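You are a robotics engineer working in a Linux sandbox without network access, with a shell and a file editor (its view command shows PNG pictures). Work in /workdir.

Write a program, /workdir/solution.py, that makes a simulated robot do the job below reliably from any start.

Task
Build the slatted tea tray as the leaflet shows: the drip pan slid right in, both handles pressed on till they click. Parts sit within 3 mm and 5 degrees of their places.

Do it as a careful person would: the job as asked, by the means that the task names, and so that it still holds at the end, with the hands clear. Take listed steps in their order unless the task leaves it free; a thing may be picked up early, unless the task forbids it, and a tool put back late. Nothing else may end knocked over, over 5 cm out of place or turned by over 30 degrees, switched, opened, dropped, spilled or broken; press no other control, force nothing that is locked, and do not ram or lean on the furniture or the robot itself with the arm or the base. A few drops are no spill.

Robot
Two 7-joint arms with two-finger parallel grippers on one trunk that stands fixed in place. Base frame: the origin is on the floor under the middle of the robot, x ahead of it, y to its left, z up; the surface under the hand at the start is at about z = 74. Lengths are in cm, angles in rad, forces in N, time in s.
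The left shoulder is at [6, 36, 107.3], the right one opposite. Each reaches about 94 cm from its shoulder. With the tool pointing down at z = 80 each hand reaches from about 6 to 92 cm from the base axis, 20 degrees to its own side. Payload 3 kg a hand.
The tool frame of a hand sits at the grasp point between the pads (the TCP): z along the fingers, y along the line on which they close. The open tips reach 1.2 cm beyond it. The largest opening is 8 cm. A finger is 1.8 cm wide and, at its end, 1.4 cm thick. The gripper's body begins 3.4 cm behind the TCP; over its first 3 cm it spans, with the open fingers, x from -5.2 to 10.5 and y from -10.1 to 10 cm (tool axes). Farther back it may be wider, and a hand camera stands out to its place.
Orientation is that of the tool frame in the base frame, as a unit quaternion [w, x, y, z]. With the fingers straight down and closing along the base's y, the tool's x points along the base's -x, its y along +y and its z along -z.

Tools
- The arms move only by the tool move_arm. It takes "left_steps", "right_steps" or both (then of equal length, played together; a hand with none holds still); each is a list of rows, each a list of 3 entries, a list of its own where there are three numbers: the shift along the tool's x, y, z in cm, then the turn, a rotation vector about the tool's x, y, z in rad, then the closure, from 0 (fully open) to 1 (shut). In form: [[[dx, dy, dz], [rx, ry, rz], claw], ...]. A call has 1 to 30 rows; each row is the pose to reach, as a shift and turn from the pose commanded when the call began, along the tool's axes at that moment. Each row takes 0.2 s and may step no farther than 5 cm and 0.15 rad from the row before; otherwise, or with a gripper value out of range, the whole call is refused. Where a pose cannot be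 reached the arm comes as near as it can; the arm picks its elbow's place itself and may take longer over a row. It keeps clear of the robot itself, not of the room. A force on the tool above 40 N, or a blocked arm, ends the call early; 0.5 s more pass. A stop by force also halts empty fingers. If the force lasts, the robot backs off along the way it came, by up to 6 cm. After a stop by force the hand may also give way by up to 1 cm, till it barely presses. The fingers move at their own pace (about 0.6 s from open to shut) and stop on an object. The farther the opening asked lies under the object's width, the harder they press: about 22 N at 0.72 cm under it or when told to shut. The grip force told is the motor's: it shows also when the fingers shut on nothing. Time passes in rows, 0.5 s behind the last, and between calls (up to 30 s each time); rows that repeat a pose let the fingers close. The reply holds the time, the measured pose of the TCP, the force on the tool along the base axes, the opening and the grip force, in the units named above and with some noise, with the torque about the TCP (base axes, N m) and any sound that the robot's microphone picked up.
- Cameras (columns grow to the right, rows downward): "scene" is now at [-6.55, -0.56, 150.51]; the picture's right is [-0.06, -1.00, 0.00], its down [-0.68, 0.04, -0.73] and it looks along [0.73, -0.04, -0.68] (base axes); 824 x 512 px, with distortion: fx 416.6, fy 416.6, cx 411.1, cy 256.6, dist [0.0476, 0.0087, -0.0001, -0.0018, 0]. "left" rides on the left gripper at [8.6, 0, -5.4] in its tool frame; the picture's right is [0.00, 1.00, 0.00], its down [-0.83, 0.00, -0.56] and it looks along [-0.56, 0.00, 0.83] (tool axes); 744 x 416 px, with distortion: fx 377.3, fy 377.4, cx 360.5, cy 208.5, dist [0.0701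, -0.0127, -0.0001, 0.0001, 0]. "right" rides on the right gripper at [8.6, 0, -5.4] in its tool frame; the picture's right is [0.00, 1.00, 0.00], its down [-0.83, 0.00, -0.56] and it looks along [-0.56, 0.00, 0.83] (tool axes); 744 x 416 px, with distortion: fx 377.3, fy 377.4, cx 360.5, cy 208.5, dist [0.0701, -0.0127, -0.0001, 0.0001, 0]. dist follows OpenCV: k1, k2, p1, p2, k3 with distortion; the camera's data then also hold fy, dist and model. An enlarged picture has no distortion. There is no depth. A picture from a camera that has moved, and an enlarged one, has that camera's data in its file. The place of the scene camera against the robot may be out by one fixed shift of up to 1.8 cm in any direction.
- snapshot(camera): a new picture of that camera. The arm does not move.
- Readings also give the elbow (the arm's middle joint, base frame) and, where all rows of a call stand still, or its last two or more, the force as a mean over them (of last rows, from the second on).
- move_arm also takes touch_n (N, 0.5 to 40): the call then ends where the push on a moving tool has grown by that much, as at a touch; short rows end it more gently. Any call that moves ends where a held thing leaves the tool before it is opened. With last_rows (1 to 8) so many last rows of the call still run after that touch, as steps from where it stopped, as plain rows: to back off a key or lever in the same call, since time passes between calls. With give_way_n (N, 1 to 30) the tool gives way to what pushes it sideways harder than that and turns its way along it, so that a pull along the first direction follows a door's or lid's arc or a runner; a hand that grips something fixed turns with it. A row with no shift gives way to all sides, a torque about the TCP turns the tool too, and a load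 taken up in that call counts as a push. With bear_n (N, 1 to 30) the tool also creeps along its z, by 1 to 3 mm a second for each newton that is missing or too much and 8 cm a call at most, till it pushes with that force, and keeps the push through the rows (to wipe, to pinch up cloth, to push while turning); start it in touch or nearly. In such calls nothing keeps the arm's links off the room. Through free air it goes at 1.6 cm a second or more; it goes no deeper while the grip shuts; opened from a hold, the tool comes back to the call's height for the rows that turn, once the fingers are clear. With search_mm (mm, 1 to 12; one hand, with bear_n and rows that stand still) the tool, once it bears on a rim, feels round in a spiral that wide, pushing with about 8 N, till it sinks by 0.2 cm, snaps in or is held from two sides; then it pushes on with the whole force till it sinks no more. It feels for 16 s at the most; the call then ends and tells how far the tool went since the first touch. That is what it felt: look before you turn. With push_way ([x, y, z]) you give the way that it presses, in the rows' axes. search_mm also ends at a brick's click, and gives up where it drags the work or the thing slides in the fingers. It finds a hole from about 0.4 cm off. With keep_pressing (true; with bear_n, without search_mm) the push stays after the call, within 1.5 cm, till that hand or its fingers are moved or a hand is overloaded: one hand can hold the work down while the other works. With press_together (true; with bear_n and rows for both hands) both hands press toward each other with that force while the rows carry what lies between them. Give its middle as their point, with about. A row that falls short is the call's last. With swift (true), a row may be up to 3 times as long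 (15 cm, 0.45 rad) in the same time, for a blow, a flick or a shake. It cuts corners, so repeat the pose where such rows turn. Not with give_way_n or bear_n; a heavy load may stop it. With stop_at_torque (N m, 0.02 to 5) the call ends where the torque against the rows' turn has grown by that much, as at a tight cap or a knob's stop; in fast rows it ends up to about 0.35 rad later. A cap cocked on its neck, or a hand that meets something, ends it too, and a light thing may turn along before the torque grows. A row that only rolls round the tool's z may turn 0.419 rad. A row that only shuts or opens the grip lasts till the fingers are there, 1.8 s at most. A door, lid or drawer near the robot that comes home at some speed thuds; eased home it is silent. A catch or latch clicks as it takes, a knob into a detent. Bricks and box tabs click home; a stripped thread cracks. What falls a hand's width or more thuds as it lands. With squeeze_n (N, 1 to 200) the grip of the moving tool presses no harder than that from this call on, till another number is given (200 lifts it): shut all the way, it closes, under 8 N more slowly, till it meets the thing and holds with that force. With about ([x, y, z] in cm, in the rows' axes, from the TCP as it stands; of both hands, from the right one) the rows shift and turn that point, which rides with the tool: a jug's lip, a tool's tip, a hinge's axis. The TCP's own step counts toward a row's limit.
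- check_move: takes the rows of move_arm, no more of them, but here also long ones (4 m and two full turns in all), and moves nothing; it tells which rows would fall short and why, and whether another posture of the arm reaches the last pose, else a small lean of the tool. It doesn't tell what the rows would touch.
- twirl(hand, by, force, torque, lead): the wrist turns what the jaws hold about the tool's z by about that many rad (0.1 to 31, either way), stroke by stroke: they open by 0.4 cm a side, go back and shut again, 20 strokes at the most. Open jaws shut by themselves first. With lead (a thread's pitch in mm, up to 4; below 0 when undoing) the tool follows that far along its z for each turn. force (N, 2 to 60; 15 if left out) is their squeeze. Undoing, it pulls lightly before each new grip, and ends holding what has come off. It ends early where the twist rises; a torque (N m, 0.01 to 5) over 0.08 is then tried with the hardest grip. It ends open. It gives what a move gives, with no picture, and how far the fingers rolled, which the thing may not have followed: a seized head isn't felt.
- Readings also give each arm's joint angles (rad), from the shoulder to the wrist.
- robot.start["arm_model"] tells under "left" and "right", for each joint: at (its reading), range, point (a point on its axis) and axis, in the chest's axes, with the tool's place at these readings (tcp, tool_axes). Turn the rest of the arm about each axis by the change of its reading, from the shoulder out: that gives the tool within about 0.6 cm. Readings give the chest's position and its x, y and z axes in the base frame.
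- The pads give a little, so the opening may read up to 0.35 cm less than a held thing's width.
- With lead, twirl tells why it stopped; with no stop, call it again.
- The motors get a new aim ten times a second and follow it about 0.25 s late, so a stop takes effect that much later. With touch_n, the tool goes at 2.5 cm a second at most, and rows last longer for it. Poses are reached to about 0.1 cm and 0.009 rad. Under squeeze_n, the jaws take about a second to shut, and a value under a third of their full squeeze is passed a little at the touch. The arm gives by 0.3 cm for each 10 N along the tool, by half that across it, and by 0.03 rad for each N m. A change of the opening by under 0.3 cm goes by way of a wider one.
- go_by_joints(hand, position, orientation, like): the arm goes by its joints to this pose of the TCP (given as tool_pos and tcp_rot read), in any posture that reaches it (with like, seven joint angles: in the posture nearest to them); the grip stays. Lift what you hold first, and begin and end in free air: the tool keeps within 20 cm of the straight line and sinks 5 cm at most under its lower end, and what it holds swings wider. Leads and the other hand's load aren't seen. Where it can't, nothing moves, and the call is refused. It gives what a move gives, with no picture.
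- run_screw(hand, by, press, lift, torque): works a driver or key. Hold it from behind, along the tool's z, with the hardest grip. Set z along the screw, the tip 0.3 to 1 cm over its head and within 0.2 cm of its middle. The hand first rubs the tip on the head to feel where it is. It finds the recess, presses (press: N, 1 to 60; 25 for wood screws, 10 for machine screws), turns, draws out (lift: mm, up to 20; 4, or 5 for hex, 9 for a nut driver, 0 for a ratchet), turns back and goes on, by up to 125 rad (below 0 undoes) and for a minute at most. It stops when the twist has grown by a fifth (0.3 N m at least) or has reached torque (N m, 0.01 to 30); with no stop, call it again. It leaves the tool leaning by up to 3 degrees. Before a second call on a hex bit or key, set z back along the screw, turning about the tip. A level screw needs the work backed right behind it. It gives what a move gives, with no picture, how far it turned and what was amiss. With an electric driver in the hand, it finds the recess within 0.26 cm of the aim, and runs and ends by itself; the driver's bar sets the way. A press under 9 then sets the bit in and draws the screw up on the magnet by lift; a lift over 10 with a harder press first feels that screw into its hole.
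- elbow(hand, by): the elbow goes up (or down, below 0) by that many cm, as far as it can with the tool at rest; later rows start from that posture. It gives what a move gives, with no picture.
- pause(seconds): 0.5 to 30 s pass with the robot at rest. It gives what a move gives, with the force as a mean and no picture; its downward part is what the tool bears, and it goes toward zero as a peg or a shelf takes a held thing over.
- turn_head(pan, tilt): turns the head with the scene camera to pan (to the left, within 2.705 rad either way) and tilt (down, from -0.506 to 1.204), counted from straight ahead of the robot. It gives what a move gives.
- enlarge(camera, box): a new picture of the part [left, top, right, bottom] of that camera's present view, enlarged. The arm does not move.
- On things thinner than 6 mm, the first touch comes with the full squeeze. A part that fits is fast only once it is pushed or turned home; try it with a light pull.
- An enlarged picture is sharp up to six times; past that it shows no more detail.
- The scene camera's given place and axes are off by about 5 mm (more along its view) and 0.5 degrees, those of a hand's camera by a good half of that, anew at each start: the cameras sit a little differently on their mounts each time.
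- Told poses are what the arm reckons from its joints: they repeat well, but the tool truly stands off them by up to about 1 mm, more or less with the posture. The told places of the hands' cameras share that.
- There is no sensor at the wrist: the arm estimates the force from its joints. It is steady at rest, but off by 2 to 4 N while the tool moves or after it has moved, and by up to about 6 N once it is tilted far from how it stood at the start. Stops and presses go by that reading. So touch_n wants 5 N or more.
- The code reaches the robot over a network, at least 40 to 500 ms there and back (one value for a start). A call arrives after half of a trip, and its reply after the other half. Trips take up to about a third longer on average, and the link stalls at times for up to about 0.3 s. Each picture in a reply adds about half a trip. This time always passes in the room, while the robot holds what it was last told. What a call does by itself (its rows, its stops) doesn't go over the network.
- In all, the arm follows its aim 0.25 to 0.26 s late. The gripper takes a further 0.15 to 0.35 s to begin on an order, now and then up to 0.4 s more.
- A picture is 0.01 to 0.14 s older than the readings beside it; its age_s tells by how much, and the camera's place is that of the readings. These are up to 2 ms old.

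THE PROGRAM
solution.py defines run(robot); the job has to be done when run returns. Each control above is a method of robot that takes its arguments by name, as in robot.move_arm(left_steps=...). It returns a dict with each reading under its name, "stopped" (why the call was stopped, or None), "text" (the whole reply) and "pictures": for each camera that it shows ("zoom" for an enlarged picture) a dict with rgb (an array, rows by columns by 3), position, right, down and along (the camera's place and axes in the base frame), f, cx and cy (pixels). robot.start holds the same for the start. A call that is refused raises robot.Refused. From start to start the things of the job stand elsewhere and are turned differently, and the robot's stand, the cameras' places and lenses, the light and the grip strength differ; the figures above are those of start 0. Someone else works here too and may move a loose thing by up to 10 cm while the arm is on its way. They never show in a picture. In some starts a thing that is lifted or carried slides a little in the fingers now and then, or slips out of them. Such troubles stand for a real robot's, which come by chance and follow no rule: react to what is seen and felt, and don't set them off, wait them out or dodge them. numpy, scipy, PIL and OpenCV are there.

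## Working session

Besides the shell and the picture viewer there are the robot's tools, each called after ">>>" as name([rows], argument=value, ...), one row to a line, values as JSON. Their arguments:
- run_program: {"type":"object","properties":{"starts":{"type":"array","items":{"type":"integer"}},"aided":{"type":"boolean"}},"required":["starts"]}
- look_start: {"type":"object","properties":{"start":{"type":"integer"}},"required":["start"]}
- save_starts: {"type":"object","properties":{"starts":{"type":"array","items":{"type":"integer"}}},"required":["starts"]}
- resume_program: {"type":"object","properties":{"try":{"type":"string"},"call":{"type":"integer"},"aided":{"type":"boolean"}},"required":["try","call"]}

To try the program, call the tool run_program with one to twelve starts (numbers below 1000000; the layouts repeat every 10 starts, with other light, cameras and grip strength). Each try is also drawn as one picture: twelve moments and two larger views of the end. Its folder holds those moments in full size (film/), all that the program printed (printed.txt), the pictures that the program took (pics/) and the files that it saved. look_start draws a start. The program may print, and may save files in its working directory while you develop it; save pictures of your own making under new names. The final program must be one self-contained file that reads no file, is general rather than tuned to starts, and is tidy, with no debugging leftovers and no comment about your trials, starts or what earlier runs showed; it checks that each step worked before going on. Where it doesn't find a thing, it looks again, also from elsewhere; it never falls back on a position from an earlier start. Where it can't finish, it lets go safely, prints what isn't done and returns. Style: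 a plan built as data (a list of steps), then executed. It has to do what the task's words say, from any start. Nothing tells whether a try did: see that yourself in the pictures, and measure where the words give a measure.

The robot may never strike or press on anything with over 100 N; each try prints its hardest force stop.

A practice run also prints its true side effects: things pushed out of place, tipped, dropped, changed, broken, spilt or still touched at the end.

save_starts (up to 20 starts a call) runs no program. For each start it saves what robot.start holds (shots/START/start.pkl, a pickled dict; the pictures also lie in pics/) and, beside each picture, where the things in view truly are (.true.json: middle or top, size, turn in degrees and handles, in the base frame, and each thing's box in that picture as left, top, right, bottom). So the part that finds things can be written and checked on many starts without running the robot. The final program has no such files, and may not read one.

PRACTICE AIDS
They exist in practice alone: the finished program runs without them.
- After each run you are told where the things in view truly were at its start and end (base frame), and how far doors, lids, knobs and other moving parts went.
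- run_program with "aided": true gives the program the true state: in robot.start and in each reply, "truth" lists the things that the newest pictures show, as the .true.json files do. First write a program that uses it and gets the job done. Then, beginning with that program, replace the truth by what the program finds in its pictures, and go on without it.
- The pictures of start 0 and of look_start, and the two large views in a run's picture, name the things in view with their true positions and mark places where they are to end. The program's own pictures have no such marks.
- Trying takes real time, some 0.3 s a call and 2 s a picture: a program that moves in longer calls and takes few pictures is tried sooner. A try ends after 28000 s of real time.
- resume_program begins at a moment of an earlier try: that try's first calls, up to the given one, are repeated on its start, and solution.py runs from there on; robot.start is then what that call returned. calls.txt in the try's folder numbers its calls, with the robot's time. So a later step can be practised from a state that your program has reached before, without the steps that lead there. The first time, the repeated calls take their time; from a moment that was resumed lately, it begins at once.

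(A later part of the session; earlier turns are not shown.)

```bash
cd /workdir; cat src/a_geometry.py src/b_vision.py
```

```text
"""Build the slatted tea tray: drip pan, bearers, dark slats, pale slats, handles.

Lengths are in cm and angles in degrees. A pose is a 4 x 4 matrix; a part's own axes have their
origin under its middle, x along its length and z up.
"""
import collections
import contextlib
import copy
import functools
import itertools
from dataclasses import dataclass

import cv2
import numpy as np
from scipy import ndimage, optimize, spatial
from scipy.spatial.transform import Rotation

inv = np.linalg.inv
X, Y, Z, ROLL, PITCH, YAW = range(6)


# ---------------------------------------------------------------- poses

def rigid(x=0.0, y=0.0, z=0.0, roll=0.0, pitch=0.0, yaw=0.0):
    pose = np.eye(4)
    pose[:3, :3] = Rotation.from_euler("xyz", (roll, pitch, yaw), degrees=True).as_matrix()
    pose[:3, 3] = x, y, z
    return pose


def stack_of(values):
    """Many poses at once, from rows of six numbers."""
    poses = np.tile(np.eye(4), (len(values), 1, 1))
    poses[:, :3, :3] = Rotation.from_euler("xyz", values[:, ROLL:], degrees=True).as_matrix()
    poses[:, :3, 3] = values[:, :ROLL]
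    return poses


def numbers(pose):
    """The six numbers from which rigid() makes this pose."""
    return np.r_[pose[:3, 3], Rotation.from_matrix(pose[:3, :3]).as_euler("xyz", degrees=True)]


def carry(pose, points):
    """The points as a pose, or as each of a stack of poses, places them."""
    return np.asarray(points, float) @ np.swapaxes(pose[..., :3, :3], -1, -2) + pose[..., None, :3, 3]


def raised(pose, height):
    return rigid(z=height) @ pose


def at_height(pose, height):
    return raised(pose, height - pose[Z, 3])


def heading(pose):
    return np.degrees(np.arctan2(pose[..., 1, 0], pose[..., 0, 0]))


def wrap(angle):
    return (angle + 180.0) % 360.0 - 180.0


def apart(a, b):
    """Level distance between two poses."""
    return np.linalg.norm(a[..., :2, 3] - b[..., :2, 3], axis=-1)


def turn_between(a, b):
    return np.abs(wrap(heading(a) - heading(b)))


def tilted(point, **angles):
    """A turn about the given point."""
    return rigid(*point) @ rigid(**angles) @ inv(rigid(*point))


def box(x0, x1, y0, y1, z0, z1):
    return np.sort([[x0, y0, z0], [x1, y1, z1]], axis=0)


def around(blocks):
    return np.array([blocks[:, 0].min(0), blocks[:, 1].max(0)])


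def corners(block):
    return np.array(list(itertools.product(*block.T)))


def underside(block, spacing):
    """Points that cover the bottom of a box."""
    x, y = (np.linspace(a, b, int((b - a) / spacing) + 2) for a, b in block.T[:2])
    return np.array([(a, b, block[0, Z]) for a in x for b in y])


def hull(points):
    return cv2.convexHull(np.ascontiguousarray(points[:, :2], np.float32))[:, 0]


def passages(boxes, points, ways):
    """At what share of its way the line from each point enters and leaves each box."""
    ways = np.where(np.abs(ways) < 1e-9, 1e-9, ways)[:, None]
    a, b = (boxes[:, 0] - points[:, None]) / ways, (boxes[:, 1] - points[:, None]) / ways
    return np.minimum(a, b).max(2), np.maximum(a, b).min(2)


def crosses(boxes, points, eye, start=0.0):
    """Which of the sight lines from points to eye meet one of the boxes, beyond the share start."""
    enter, leave = passages(boxes, points, eye - points)
    return ((enter < leave) & (leave > start) & (enter < 1.0)).any(1)


# ---------------------------------------------------------------- the parts of the kit

class Shape:
    """A part as a union of boxes, with points along its edges for fitting it to pictures.

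    wood: boxes in the part's colour; turned: round posts in that colour, of which only the foot is fitted;
    tin: boxes of which only the top rim is fitted; extra: pieces that only take up room.
    """

    def __init__(self, colour, wood, turned=(), tin=(), extra=(), bevel=0.04, spacing=0.25):
        self.colour, self.period = colour, 360.0 if tin else 180.0
        self.coloured = np.array([*wood, *turned], float)
        self.boxes = np.array([*wood, *turned, *tin, *extra], float)
        self.bounds, self.body = around(self.boxes), around(self.boxes[:len(self.boxes) - len(extra)])
        self.opaque = np.array([*wood, *turned, *(block * (1.0, 1.0, 0.05) for block in tin)], float)
        self.upright = np.eye(4)
        edges = [self._edges(block, bevel, spacing) for block in wood]
        edges += [self._foot(block, spacing) for block in turned] + [self._rim(block, spacing) for block in tin]
        self.points, self.along, self.outward = (np.concatenate(e) for e in zip(*edges))

    @functools.cache
    def rolled(self, roll):
        """The shape as it lies after a roll about its length; its upright tells where the part's own axes went."""
        low, high = np.sort(carry(rigid(roll=roll), self.bounds), axis=0)
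        other, pose = copy.copy(self), rigid(0.0, -(low[Y] + high[Y]) / 2, -low[Z], roll)
        for name in ("boxes", "coloured", "opaque", "bounds", "body"):
            setattr(other, name, np.sort(carry(pose, getattr(self, name)), axis=-2))
        other.along, other.outward = self.along @ pose[:3, :3].T, self.outward @ pose[:3, :3].T
        other.points, other.upright = carry(pose, self.points), pose
        other.period = 360.0 if roll == 90 and len(self.boxes) > 1 else 180.0
        return other

    def _edges(self, block, bevel, spacing):
        points, along, outward = [], [], []
        for axis in range(3):
            a, b = np.eye(3)[(axis + 1) % 3], np.eye(3)[(axis + 2) % 3]
            count = max(1, int((block[1, axis] - block[0, axis]) / spacing))
            share = np.outer((np.arange(count) + 0.5) / count, np.eye(3)[axis])
            sides = np.array([a + b, a - b, b - a, -a - b])
            for corner in (0 * a, a, b, a + b):
                line = block[0] + (share + corner) * (block[1] - block[0])
                probes = (line[:, None] + 0.02 * sides)[:, :, None]
                solid = ((probes > self.boxes[:, 0]) & (probes < self.boxes[:, 1])).all(3).any(2)
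                edge = solid.sum(1) % 2 == 1
                out = -(solid[edge] @ sides) / np.sqrt(2)
                points.append(line[edge] - 0.41 * bevel * out * (solid[edge].sum(1) == 1)[:, None])
                along.append(np.tile(np.eye(3)[axis], (edge.sum(), 1)))
                outward.append(out)
        return np.concatenate(points), np.concatenate(along), np.concatenate(outward)

    @staticmethod
    def _foot(block, spacing):
        radius = np.ptp(block[:, X]) / 2
        angles = np.arange(0.0, 2 * np.pi, spacing / radius / 2)
        out, along = (np.c_[np.cos(a), np.sin(a), 0 * a] for a in (angles, angles + np.pi / 2))
        return (*block.mean(0)[:2], block[0, Z]) + radius * out, along, (out - (0, 0, 1)) / np.sqrt(2)

    @staticmethod
    def _rim(block, spacing):
        (x0, y0, _), (x1, y1, top) = block
        ends = [((x, y0 + 1), (x, y1 - 1)) for x in (x0, x1)] + [((x0 + 1, y1), (x1 - 1, y1))]
        lines = [np.linspace(a, b, int(np.hypot(*np.subtract(b, a)) / spacing / 2)) for a, b in ends]
        flat = np.concatenate(lines)
        along = np.concatenate([np.tile(np.eye(3)[k], (len(line), 1)) for k, line in zip((1, 1, 0), lines)])
        return np.c_[flat, np.full(len(flat), top)], along, np.tile([0.0, 0.0, 1.0], (len(flat), 1))


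WALL_TOP, DOWEL_TOP, FLOOR_TOP, POCKET_FLOOR = 5.2, 6.2, 0.5, 2.6
BEARER_Y, DOWEL_X, DOWEL_Y = 4.2, 9.85, 2.5
BEARER_HEIGHT, NOTCH_FLOOR, SLAT_HEIGHT, HANDLE_HEIGHT = 1.75, 1.0, 1.6, 3.0
NOTCH_X = [2.8 * (k - 2.5) for k in range(6)]


def frame_shape():
    wood = [box(-10.65, 10.65, -8, 8, 0, FLOOR_TOP), box(-9.05, 9.05, 6.8, 8, FLOOR_TOP, WALL_TOP),
            box(-9.05, 9.05, -8, -6.8, 2.55, WALL_TOP)]
    for s in (-1, 1):
        wood += [box(9.75 * s, 10.65 * s, -8, 8, FLOOR_TOP, WALL_TOP),
                 box(9.05 * s, 9.75 * s, -8, 8, FLOOR_TOP, 2.55),
                 box(8.0 * s, 9.05 * s, -8, 6.8, FLOOR_TOP, 2.55)]
        wood += [box(9.05 * s, 9.75 * s, y0, y1, 2.55, WALL_TOP)
                 for y0, y1 in ((-8, -4.91), (-3.49, 3.49), (4.91, 8))]
    dowels = [box(x - 0.33, x + 0.33, y - 0.33, y + 0.33, WALL_TOP, DOWEL_TOP)
              for x in (-DOWEL_X, DOWEL_X) for y in (-DOWEL_Y, DOWEL_Y)]
    return Shape("frame", wood, extra=dowels, spacing=0.35)


def bearer_shape():
    ends = [-9.69] + [x + s * 0.71 for x in NOTCH_X for s in (-1, 1)] + [9.69]
    teeth = [box(a, b, -0.65, 0.65, NOTCH_FLOOR, BEARER_HEIGHT) for a, b in zip(ends[::2], ends[1::2])]
    return Shape("pale", [box(-9.69, 9.69, -0.65, 0.65, 0, NOTCH_FLOOR)] + teeth, spacing=0.2)


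SLAT = [box(-6.7, 6.7, -0.65, 0.65, 0, SLAT_HEIGHT)]
SHAPES = {
    "frame": frame_shape(),
    "pan": Shape("pale", [box(-8.6, 8.6, -0.6, 0.6, 0, 2.6)], tin=[box(-7.86, 7.86, 0.6, 15.2, 0, 1.8)],
                 extra=[box(-0.85, 0.85, -2.6, -0.6, 0.45, 2.15)]),
    "bearer": bearer_shape(),
    "dark slat": Shape("dark", SLAT, spacing=0.15),
    "pale slat": Shape("pale", SLAT, spacing=0.15),
    "handle": Shape("pale", [box(-3.8, 3.8, -0.7, 0.7, 1.6, HANDLE_HEIGHT)],
                    turned=[box(x - 0.7, x + 0.7, -0.7, 0.7, 0, 1.6) for x in (-DOWEL_Y, DOWEL_Y)],
                    bevel=0.2, spacing=0.12),
}
ROLLS = {"frame": (), "pan": (), "bearer": (90, 180), "dark slat": (90,), "pale slat": (90,), "handle": (90, 180)}


@dataclass(eq=False)
class Part:
    kind: str
    pose: np.ndarray
    roll: int = 0       # 90 if it lies on its side, 180 if on its back

    @property
    def shape(self):
        return SHAPES[self.kind].rolled(self.roll) if self.roll else SHAPES[self.kind]

    def at(self, pose):
        return Part(self.kind, pose, self.roll)

    def solid(self):
        return self.pose, self.shape.boxes

    def overlaps(self, other, margin=0.0):
        return cv2.intersectConvexConvex(self.outline(margin), other.outline())[0] > 0

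    def resembles(self, other, within):
        return self.kind == other.kind and apart(self.pose, other.pose) < within

    def outline(self, margin=0.0):
        """The corners of its footprint on the table."""
        return hull(carry(self.pose, corners(self.shape.bounds + margin * np.array([[-1.0], [1.0]]))))


# ---------------------------------------------------------------- seeing

HUES = {"pale": (39, 70), "frame": (-10, 38), "dark": (-15, 20)}


def ramp(value, low, high):
    return np.clip((value - low) / (high - low), 0.0, 1.0)


class View:
    """One picture, with its camera's pose and maps of where it shows each kind of wood."""

    def __init__(self, picture, mount=np.eye(4), shift=np.zeros(3), white=None, fingers=()):
        self.told = np.eye(4)
        axes = np.stack([picture["right"], picture["down"], picture["along"]], axis=1)
        self.told[:3, :3], self.told[:3, 3] = Rotation.from_matrix(axes).as_matrix(), picture["position"]
        self.pose, self.fingers = rigid(*shift) @ self.told @ mount, fingers
        self.focal, self.centre = picture["f"], np.array([picture["cx"], picture["cy"]])
        self.lens = picture.get("dist", (0.0, 0.0))
        self.size = np.array(picture["rgb"].shape[1::-1])
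        rgb = picture["rgb"].astype(np.float32)
        self.light = cv2.GaussianBlur(np.log(rgb + 12), (0, 0), 0.8)
        smooth = np.log(cv2.GaussianBlur(rgb, (0, 0), 0.9) + 14)
        self.tint = np.dstack([smooth[..., 0] - smooth[..., 1], smooth[..., 1] - smooth[..., 2]])
        self.white = self._table_tint() if white is None else white
        a, b = (self.tint - self.white).transpose(2, 0, 1)
        self.vivid, hue = np.hypot(a, b), np.degrees(np.arctan2(b, a))
        self.wood = {name: (ramp(self.vivid, 0.11, 0.22) * ramp(hue, low - 4, low + 4)
                            * ramp(hue, high + 4, high - 4)).astype(np.float32)
                     for name, (low, high) in HUES.items()}

    def _table_tint(self):
        """The table top is grey, so its tint is the camera's colour cast."""
        x, y = np.mgrid[57:92:1.0, -45:20:1.0]
        spots = self.pixels(np.c_[x.ravel(), y.ravel(), np.full(x.size, 74.0)])
        u, v = spots[self.shows(spots)].astype(int).T
        tints = self.tint[v, u]
        greyer = tints[tints.sum(1) <= np.percentile(tints.sum(1), 70)]
        return np.median(greyer, axis=0)

    def project(self, points):
        """Pixels of points that are given in the camera's axes."""
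        flat = points[:, :2] / np.maximum(points[:, 2:], 0.5)
        square = np.minimum((flat ** 2).sum(1, keepdims=True), 2.5)
        return flat * (1 + self.lens[0] * square + self.lens[1] * square ** 2) * self.focal + self.centre

    def pixels(self, points):
        return self.project(carry(inv(self.pose), points))

    def shows(self, pixels, margin=3):
        return ((pixels > margin) & (pixels < self.size - 1 - margin)).all(1)

    @staticmethod
    def read(image, pixels):
        pixels = pixels.astype(np.float32)
        return cv2.remap(image, pixels[..., 0], pixels[..., 1], cv2.INTER_LINEAR,
                         borderMode=cv2.BORDER_REPLICATE)

    def silhouette(self, part, grow=0):
        """Where the picture would show the part's wood."""
        mask = np.zeros(self.size[::-1], np.uint8)
        for block in part.shape.coloured:
            spots = self.pixels(carry(part.pose, corners(block)))
            cv2.fillConvexPoly(mask, cv2.convexHull(np.round(spots).astype(np.int32)), 1)
        return cv2.dilate(mask, np.ones((2 * grow + 1,) * 2, np.uint8))


class Edges:
    """The edge points of a shape that a view shows, and what the picture holds across each."""

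    def __init__(self, view, shape, in_camera, blockers):
        eye = inv(in_camera)[:3, 3]
        points = carry(in_camera, shape.points)
        seen = np.flatnonzero(view.shows(view.project(points)) & (points[:, 2] > 1.0))
        lifted = shape.points[seen] + 0.12 * shape.outward[seen]
        clear = ~crosses(shape.boxes, lifted, eye)
        for pose, boxes in [*blockers, *view.fingers]:
            into = inv(pose) @ view.pose @ in_camera
            clear &= ~crosses(boxes, carry(into, lifted), carry(into, [eye])[0])
        self.view, self.colour, seen = view, shape.colour, seen[clear]
        self.points, along = shape.points[seen], shape.along[seen]
        self.crosswise = np.abs(along[:, X]) < 0.7
        self.pixels = self.at(in_camera)
        step = view.project(carry(in_camera, self.points + 0.01 * along)) - self.pixels
        self.tangent = step / (np.linalg.norm(step, axis=1, keepdims=True) + 1e-9)
        self.normal = self.tangent @ [[0.0, 1.0], [-1.0, 0.0]]
        self.cm_per_pixel = points[seen, 2] / view.focal
        across = np.cross(along, self.points - eye)
        across /= np.linalg.norm(across, axis=1, keepdims=True) + 1e-9
        shift = view.project(carry(in_camera, self.points + 0.01 * across)) - self.pixels
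        across *= np.sign((shift * self.normal).sum(1))[:, None]
        before, after = (crosses(shape.coloured, self.points + s * across, eye, -9.0) for s in (-0.15, 0.15))
        self.side = after.astype(float) - before
< truncated lines 342-465 >
...ss()
    offset, weight = edges.nearest(3)
    close = weight * (np.abs(offset) < np.hypot(1.2, 0.05 / edges.cm_per_pixel))
    border, rim = edges.border(0, 3)[:, 0], edges.side != 0
    tip = shape.coloured[:, 1, X].max() - 0.12
    ends = [border[rim & (s * edges.points[:, X] > tip)] for s in (-1, 1)]
    ends = [end.mean() for end in ends if len(end) > 2]
    outline = border[rim].mean() if rim.any() else 0.0
    crosswise = np.average(close, weights=edges.crosswise + 0.02)
    return Likeness(close.mean(), outline, min(ends, default=outline), crosswise, len(edges))


def fit_lying(view, part, within, blockers=(), turn=8.0, rise=0.0):
    """A part fitted to a picture as it lies level, near where it is taken to be; rise is the doubt in its height."""
    upward = {Z: rise} if rise else {}
    pose = search(view, part.shape, part.pose, {X: within, Y: within, YAW: turn, **upward}, blockers)
    pose = refine(view, part.shape, pose, {X: 0.5, Y: 0.5, YAW: 3.0, **upward}, blockers)
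    return part.at(pose), likeness(view, part.shape, pose, blockers)


def fit_held(views, shape, pose, depth):
    """How a part has slid in the fingers from the pose that it should have in the last view, and how well that suits.

    The hand has moved between the views, so only the part's own edges stay in place in them.
    depth: how far the part could sink and still be held.
    """
    in_camera, best, merit = inv(views[-1].pose) @ pose, np.zeros(6), 0.0

    def toll(slide):
        return (np.abs(slide[[X, Z, PITCH]]) > (0.28, 0.28, 2.0)) @ (0.04, 0.06, 0.1)

    def placed(slide):
        return in_camera @ tilted((0, 0, 1.4), pitch=slide[PITCH]) @ rigid(*slide[:PITCH], 0.0, slide[YAW])

    starts = [np.array([x, 0.0, -z, 0.0, pitch, 0.0]) for x in (0.0, -0.3, 0.3, -0.6, 0.6, -0.9, 0.9)
              for z in np.arange(0.0, depth, 0.5) for pitch in (0.0, -6.0, 6.0)]
    for start in sorted(starts, key=toll):
        if merit < 0.95 - toll(start):
            slide = start + adjust(views, shape, lambda view, v: placed(start + v), (0.2, 0.1, 0.12, 0.3, 0.6, 0.3),
                                   reaches=(12, 8, 5, 3, 2))
            slide[Z] = max(slide[Z], -depth)
            likes = [likeness(view, shape, view.pose @ placed(slide)) for view in views]
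            suits = np.mean([(like.edges, like.crosswise) for like in likes]) - toll(slide)
            best, merit = max((best, merit), (slide, suits), key=lambda pair: pair[1])
    return best, merit


def calibrate(views, frame):
    """How a hand camera truly sits, and where the frame stands, from views of the frame from several sides."""
    marks, spreads = corners(frame.shape.body), np.array([0.4] * 6 + [0.6, 0.6, 1.0])
    seen = [view.pixels(carry(fit_lying(view, frame, 2.0, turn=3.0, rise=1.0)[0].pose, marks)) for view in views]

    def placed(v):
        return frame.pose @ rigid(v[6], v[7], yaw=v[8])

    def in_camera(view, v):
        return inv(view.told @ rigid(*v[:6])) @ placed(v)

    def misses(v):
        pixels = [view.project(carry(in_camera(view, v), marks)) for view in views]
        return np.r_[v / spreads, np.subtract(pixels, seen).ravel() / 6]

    guess = optimize.least_squares(misses, np.zeros(9), loss="soft_l1").x
    values = adjust(views, frame.shape, in_camera, spreads, reaches=(8, 6, 4, 3, 2, 2), guess=guess)
    return rigid(*values[:6]), frame.at(placed(values))


class Ground:
    """The table seen from straight above, as maps over a grid of the base's x and y."""
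    STEP, LOW, HIGH = 0.25, np.array([46.0, -66.0]), np.array([104.0, 46.0])

    def __init__(self, view, level):
        self.view, self.level = view, level
        self.x, self.y = np.mgrid[self.LOW[0]:self.HIGH[0]:self.STEP, self.LOW[1]:self.HIGH[1]:self.STEP]

    def flat(self, image, height=0.0):
        """A map of an image of the view, for what lies at that height over the table."""
        spots = self.view.pixels(np.c_[self.x.ravel(), self.y.ravel(), np.full(self.x.size, self.level + height)])
        return self.view.read(image, spots.reshape(*self.x.shape, 2)) * self.view.shows(spots).reshape(self.x.shape)

    def cells(self, outline):
        mask = np.zeros(self.x.shape, np.uint8)
        cv2.fillConvexPoly(mask, np.round((outline - self.LOW) / self.STEP).astype(np.int32)[:, ::-1], 1)
        return mask > 0

    def under(self, cells, points):
        """What a map holds under each point."""
        index = np.round((points[..., :2] - self.LOW) / self.STEP).astype(int)
        return cells[index[..., 0].clip(0, cells.shape[0] - 1), index[..., 1].clip(0, cells.shape[1] - 1)]

    def top_and_leaflet(self, parts):
        """The table top, which is plain grey, and the bright card that stands on it."""
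        grey = self.flat(self.view.light.mean(2))
        plain = (self.flat(cv2.GaussianBlur(self.view.vivid, (0, 0), 1.0)) < 0.11) & (grey > 0)
        grey -= np.median(grey[plain])
        trend = np.stack([np.ones_like(grey), self.x, self.y], axis=-1)
        covered = np.any([self.cells(part.outline(4.0)) for part in parts if "slat" not in part.kind], axis=0)
        for _ in range(2):
            patch = ndimage.binary_opening(plain & (np.abs(grey) < 0.2), iterations=2)
            patch &= largest(patch | covered)
            grey = grey - trend @ np.linalg.lstsq(trend[patch], grey[patch], rcond=None)[0]
        top = self.cells(hull(np.c_[self.x[patch], self.y[patch]]))
        bright = (grey > 0.19) & ndimage.binary_erosion(top, iterations=8) & ~covered
        card = ndimage.binary_opening(bright, iterations=2)
        return top, self.cells(hull(np.c_[self.x[card], self.y[card]])) if card.sum() > 400 else card

    def other_wood(self, parts):
        """Where there is wood that the parts do not account for."""
        known = sum(self.view.silhouette(part, 3) for part in parts) > 0
        wood = np.maximum(self.view.wood["pale"], self.view.wood["dark"]) * ~known
        return ndimage.binary_opening(self.flat(wood, 0.8) > 0.6, iterations=2)

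    def _stamp(self, shape, pose, height):
        """Weights for a map: positive where the shape would show, negative beside it and off its ends."""
        half, eye = int((np.abs(shape.coloured[..., :2]).max() * 1.25 + 4) / self.STEP), self.view.pose[:3, 3]
        inside = np.zeros((2 * half + 1,) * 2, np.uint8)
        for k in np.argsort(-np.linalg.norm(carry(pose, shape.boxes.mean(1)) - eye, axis=1)):
            rays = carry(pose, corners(shape.boxes[k])) - eye
            spots = (eye + rays * (self.level + height - eye[Z]) / rays[:, 2:] - pose[:3, 3])[:, 1::-1]
            spots = np.round(spots / self.STEP + half).astype(np.int32)
            cv2.fillConvexPoly(inside, cv2.convexHull(spots), int(k < len(shape.coloured)))
        gap = cv2.distanceTransform(1 - inside, cv2.DIST_L2, 3) * self.STEP
        along = np.abs(np.tensordot(pose[:2, 0], np.mgrid[-half:half + 1, -half:half + 1] * self.STEP, 1))
        ring, ends = (gap > 0.5) & (gap < 1.2), along > shape.coloured[..., X].max() + 0.4
        zones = (1.0, inside), (-0.5, ring & ~ends), (-0.5, ring & ends)
        return sum(weight * zone / max(zone.sum(), 1) for weight, zone in zones).astype(np.float32)

    def matches(self, image, shape, count, near):
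        """Poses at which the image shows the shape as it would look near that place, best first."""
        height = shape.coloured[..., Z].mean()
        filled, yaws = self.flat(image, height), np.arange(0.0, shape.period, 6.0)
        stamps = (self._stamp(shape, rigid(*near, self.level, yaw=yaw), height) for yaw in yaws)
        merits = [cv2.filter2D(filled, -1, stamp, borderType=cv2.BORDER_CONSTANT) for stamp in stamps]
        merit, turn = np.max(merits, axis=0), np.argmax(merits, axis=0)
        peaks = np.argwhere((merit == ndimage.maximum_filter(merit, 11)) & (merit > 0.42))
        peaks = sorted(map(tuple, peaks), key=lambda cell: -merit[cell])[:count]
        return [rigid(self.x[cell], self.y[cell], self.level, yaw=yaws[turn[cell]]) for cell in peaks]


def largest(mask):
    labels, _ = ndimage.label(mask)
    return mask & (labels == np.argmax(np.bincount(labels.ravel(), mask.ravel())))


def either_way(view, part, within, blockers=(), rise=0.0):
    """Fit a part that is not symmetric both ways round, and keep the way that suits better."""
    fits = [fit_lying(view, part.at(part.pose @ rigid(yaw=yaw)), within, blockers, rise=rise) for yaw in (0, 180)]
    return max(fits, key=lambda fit: fit[1].score)


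def any_side_up(view, part, blockers=()):
    """Fit a part on whichever of its faces it lies."""
    fits = [fit_lying(view, part, 1.0, blockers, turn=5.0)]
    if ROLLS[part.kind]:
        fits += [either_way(view, Part(part.kind, part.pose, roll), 2.0, blockers) for roll in (0, *ROLLS[part.kind])]
    # Upright and on its back, a part has much the same outline: a bearer is upright if notches show on top,
    # and a handle's round legs, which give weak edges, must not tell against it when they point up.
    notched = part.kind == "bearer" and any(like.crosswise > 0.72 for seen, like in fits if not seen.roll)
    on_back = 0.05 if part.kind == "handle" else -1.0 * notched
    return max(fits, key=lambda fit: fit[1].fit + 0.03 * (fit[0].roll == part.roll) + on_back * (fit[0].roll == 180))


def guess_frame(ground):
    """Rough poses of the frame, each good to within a half turn."""
    image, shape = ground.view.wood["frame"], SHAPES["frame"]
    places = [pose[:2, 3] for pose in ground.matches(image, shape, 1, (78.0, -12.0))]
    return [pose for place in places for pose in ground.matches(image, shape, 2, place)]


def slot_side(views, frame):
    """The frame, or the frame turned by half: as the views show the table through its slot, or not."""
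    ways, vote = [frame, Part("frame", frame.pose @ rigid(yaw=180))], 0.0
    for view in views:
        shown = [view.silhouette(way).astype(float) for way in ways]
        vote += ((shown[0] - shown[1]) * (view.wood["frame"] - 0.5)).sum()
    return ways[int(vote < 0)]


def find_loose(ground, wanted, known, near=(72.0, -10.0)):
    """The parts in wanted {kind: count} that lie on the table, apart from those known."""
    view, blockers, found = ground.view, [part.solid() for part in known], []
    taken = sum((view.silhouette(part, 1) for part in known), np.zeros(view.size[::-1])) > 0
    wanted, long = wanted.copy(), sorted(wanted.keys() - {"handle"})
    # A handle looks much like the end of a slat, so the long parts are accounted for first.
    for roll, kinds in itertools.product((0, 90, 180), (long, ["handle"])):
        models = [Part(kind, None, roll) for kind in kinds if wanted[kind] and roll in (0, *ROLLS[kind])]
        fits = [(either_way if model.shape.period > 180 else fit_lying)(view, model.at(pose), 1.2, blockers)
                for model in models
                for pose in ground.matches(view.wood[model.shape.colour] * ~taken, model.shape,
                                           2 * wanted[model.kind] + 4, near)]
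        # A short part also suits a stretch of a longer one, so length counts too.
        for part, like in sorted(fits, key=lambda fit: -fit[1].score - 0.03 * fit[0].shape.bounds[1, X]):
            own = view.silhouette(part) > 0
            clear = part.kind == "pan" or not any(part.overlaps(other) for other in known)
            if wanted[part.kind] and clear and like.score > 0.55 and taken[own].mean() < 0.4:
                found.append(part)
                wanted[part.kind] -= 1
                taken |= own
    return found


class Clues:
    """What a view tells of where there is wood of a colour that the known parts do not account for."""
    STEP = 3

    def __init__(self, view, colour, known, level):
        self.view = view
        v, u = np.mgrid[0:view.size[1]:self.STEP, 0:view.size[0]:self.STEP]
        rays = np.c_[(np.c_[u.ravel(), v.ravel()] - view.centre) / view.focal, np.ones(u.size)]
        depth = (level - view.pose[Z, 3]) / np.minimum(rays @ view.pose[Z, :3], -1e-3)
        alike = np.zeros(u.size, bool)
        solids = [(part.pose, part.shape.opaque,
                   len(part.shape.coloured) * ((part.shape.colour == "pale") == (colour == "pale"))) for part in known]
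        solids += [(pose, boxes + [[-0.4], [0.4]], 0) for pose, boxes in view.fingers]
        for pose, boxes, count_alike in solids:
            camera = inv(pose) @ view.pose
            enter, leave = passages(boxes, camera[None, :3, 3], rays @ camera[:3, :3].T)
            enter = np.where((enter < leave) & (enter > 0), enter, np.inf)
            alike = np.where(enter.min(1) < depth, enter.argmin(1) < count_alike, alike)
            depth = np.minimum(depth, enter.min(1))
        pixels = view.project(rays)
        wood = view.read(view.wood[colour], pixels.reshape(*u.shape, 2))
        worth = np.where(ndimage.binary_dilation(alike.reshape(u.shape), iterations=2), 0.3, 1.0)
        self.merits = (worth * wood - 1.2 * (1 - wood)) * view.shows(pixels, 5).reshape(u.shape)
        self.depth = depth.reshape(u.shape)

    def at(self, points):
        """Up to 1 where the view shows such wood, below 0 where it shows none, and 0 where the point is hidden."""
        seen = carry(inv(self.view.pose), points)
        cells = (seen[..., :2] / np.maximum(seen[..., 2:], 0.5) * self.view.focal + self.view.centre) / self.STEP
        u, v = np.moveaxis(np.round(cells).astype(int).clip(0, np.array(self.depth.shape[::-1]) - 1), -1, 0)
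        return self.merits[v, u] * (seen[..., Z] < self.depth[v, u])


def find_stray(clues, kind, spots):
    """The part, lying at any slant near the spots, that accounts best for the clues; and how well it does."""
    def merit(points):
        return np.mean([clue.at(points) for clue in clues], axis=0)

    seeds, dice, found = spots[merit(spots) > 0.4], np.random.default_rng(0), [(None, 0.0)]
    for roll in (0, *ROLLS[kind]) if kind == "handle" else (0,):
        if len(seeds) < 10:
            break
        shape = Part(kind, None, roll).shape
        middle = around(shape.coloured).mean(0)
        points = np.concatenate([underside(block, 0.9) + (0, 0, z) for block in shape.coloured + [[0.15], [-0.15]]
                                 for z in (0.0, np.ptp(block[:, Z]))]) - middle
        points = points[dice.permutation(len(points))[:90]]
        a, b = dice.choice(seeds, (2, 3000))
        x, y, z = (b - a).T
        values = np.c_[(a + b) / 2, 0 * x, -np.degrees(np.arctan2(z, np.hypot(x, y))), np.degrees(np.arctan2(y, x))]
        for spread in 0.88 ** np.arange(25):
            merits = merit(carry(stack_of(values), points)).mean(1)
            best = values[np.argsort(-merits)[:25]]
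            steps = dice.normal(size=(600, 6)) * spread * (1.2, 1.2, 0.6, 0.0, 6.0, 8.0)
            values = np.r_[best, best.repeat(24, axis=0) + steps]
        found.append((Part(kind, rigid(*best[0]) @ rigid(*-middle), roll), merits.max()))
    return max(found, key=lambda pair: pair[1])
```

```bash
cd /workdir; sed -n 90,225p src/b_vision.py
```

```text
        across = np.cross(along, self.points - eye)
        across /= np.linalg.norm(across, axis=1, keepdims=True) + 1e-9
        shift = view.project(carry(in_camera, self.points + 0.01 * across)) - self.pixels
        across *= np.sign((shift * self.normal).sum(1))[:, None]
        before, after = (crosses(shape.coloured, self.points + s * across, eye, -9.0) for s in (-0.15, 0.15))
        self.side = after.astype(float) - before

    def __len__(self):
        return len(self.points)

    def at(self, in_camera):
        return self.view.project(carry(in_camera, self.points))

    def offsets(self, in_camera):
        """How far across its edge each point lies, in pixels, with the shape at another pose."""
        return ((self.at(in_camera) - self.pixels) * self.normal).sum(1)

    def _lines(self, image, steps):
        line = self.pixels[:, None] + self.normal[:, None] * steps[:, None]
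        return sum(self.view.read(image, line + s * self.tangent[:, None]) for s in (-1.5, 0.0, 1.5)) / 3

    def contrast(self, reach):
        """Edge strength across each point at half-pixel steps, from -reach to reach."""
        line = self._lines(self.view.light, np.arange(-2 * reach - 1, 2 * reach + 2) / 2)
        change = line[:, 2:] - line[:, :-2]
        grey = change.mean(2)
        return np.sqrt(grey ** 2 + 4 * ((change - grey[..., None]) ** 2).sum(2))

    def border(self, reach, width=2):
        """How well the wood's colour ends across each point of the outline, at the same steps."""
        line = self._lines(self.view.wood[self.colour], np.arange(-2 * (reach + width), 2 * (reach + width) + 1) / 2)
        return (line[:, 4 * width:] - line[:, :-4 * width]) * self.side[:, None]

    def nearest(self, reach):
        """The offset of the likeliest picture edge within reach of each point, and its weight."""
        strength = self.contrast(reach + 1)
        steps = np.arange(-2 * reach - 1, 2 * reach + 2) / 2
        left, mid, right = strength[:, :-2], strength[:, 1:-1], strength[:, 2:]
        peaks = (mid >= left) & (mid > right)
        best = np.argmax(peaks * mid * np.exp(-0.5 * (steps / reach) ** 2), axis=1)
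        left, mid, right, found = (a[np.arange(len(best)), best] for a in (left, mid, right, peaks))
        offset = steps[best] + 0.25 * (left - right) / np.minimum(left - 2 * mid + right, -1e-6)
        return offset * found, found * ramp(mid, 0.015, 0.08)


def nudge(axis, amount):
    return rigid(*(amount * np.eye(6)[axis]))


def search(view, shape, pose, spans, blockers=()):
    """The pose, within spans {axis: size} of the given one, whose edges suit the picture best."""
    axes, sizes = list(spans), np.array(list(spans.values()), float)
    grid = np.array(list(itertools.product(np.linspace(-1, 1, 9), repeat=len(axes))))
    for _ in range(4):
        in_camera = inv(view.pose) @ pose
        edges = Edges(view, shape, in_camera, blockers)
        if len(edges) < 12:
            break
        slopes = np.array([edges.offsets(in_camera @ nudge(a, s / 20)) * 20 for a, s in zip(axes, sizes)])
        pitch = np.percentile(np.abs(slopes).sum(0), 70) / 4
        reach = int(min(np.abs(slopes).sum(0).max(), 110)) + 2
        merit = 0.6 * ramp(edges.contrast(reach), 0.015, 0.09) + edges.border(reach, int(max(2, pitch / 2)))
        merit = ndimage.gaussian_filter1d(ndimage.maximum_filter1d(merit, int(pitch) + 1), 0.6 * pitch + 0.5)
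        index = np.clip(np.round(2 * (grid @ slopes + reach)).astype(int), 0, 4 * reach)
        best = grid[np.argmax(merit[np.arange(len(edges)), index].mean(1) - 0.004 * (grid ** 2).sum(1))]
        pose = pose @ rigid(*(np.eye(6)[axes].T @ (best * sizes)))
        if pitch < 2.0:
            break
        sizes = sizes / 2.5
    return pose


def adjust(views, shape, in_camera, spreads, blockers=(), reaches=(4, 3, 2, 2), guess=0.0):
    """Fit numbers v, each expected within its spread of 0, so that in_camera(view, v) suits the views."""
    spreads = np.asarray(spreads, float)
    values = np.zeros(len(spreads)) + guess
    for reach in reaches:
        slopes, misses, weights, scales = [], [], [], []
        for view in views:
            edges = Edges(view, shape, in_camera(view, values), blockers)
            if len(edges) < 12:
                continue
            offset, weight = edges.nearest(reach)
            rows = [edges.offsets(in_camera(view, values + 0.02 * s)) / 0.02 for s in np.diag(spreads)]
            slopes.append(np.array(rows).T)
            misses.append(offset)
            weights.append(weight * 25 / max(weight.sum(), 50))
            scales.append(np.hypot(0.6, 0.012 / edges.cm_per_pixel))
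        if not slopes:
            break
        slope, miss, weight, scale = (np.concatenate(a) for a in (slopes, misses, weights, scales))
        change = np.zeros(len(spreads))
        for _ in range(4):
            trust = weight / (scale ** 2 + (miss - slope @ change) ** 2 * 2 / reach)
            change = np.linalg.solve((slope.T * trust) @ slope + np.eye(len(spreads)),
                                     (slope.T * trust) @ miss - values / spreads)
        values = values + change * spreads
    return values


def refine(view, shape, pose, spreads, blockers=(), reaches=(4, 3, 2, 2)):
    """The pose fitted to the picture's edges along the axes in spreads {axis: expected error}."""
    basis = np.eye(6)[list(spreads)].T
    values = adjust([view], shape, lambda v, x: inv(v.pose) @ pose @ rigid(*(basis @ x)),
                    list(spreads.values()), blockers, reaches)
    return pose @ rigid(*(basis @ values))


@dataclass
class Likeness:
    """How well a picture bears a pose out; each share runs from 0 to 1."""
    edges: float = 0.0
    outline: float = 0.0
    ends: float = 0.0
    crosswise: float = 0.0      # as edges, but only of those that run across the part's length
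    count: int = 0

    @property
    def fit(self):
        return (self.edges + self.outline) / 2

    @property
    def score(self):
        return (self.edges + self.outline + self.ends) / 3


def likeness(view, shape, pose, blockers=()):
    edges = Edges(view, shape, inv(view.pose) @ pose, blockers)
    if len(edges) < 12:
        return Likeness()
    offset, weight = edges.nearest(3)
    close = weight * (np.abs(offset) < np.hypot(1.2, 0.05 / edges.cm_per_pixel))
    border, rim = edges.border(0, 3)[:, 0], edges.side != 0
    tip = shape.coloured[:, 1, X].max() - 0.12
    ends = [border[rim & (s * edges.points[:, X] > tip)] for s in (-1, 1)]
    ends = [end.mean() for end in ends if len(end) > 2]
```

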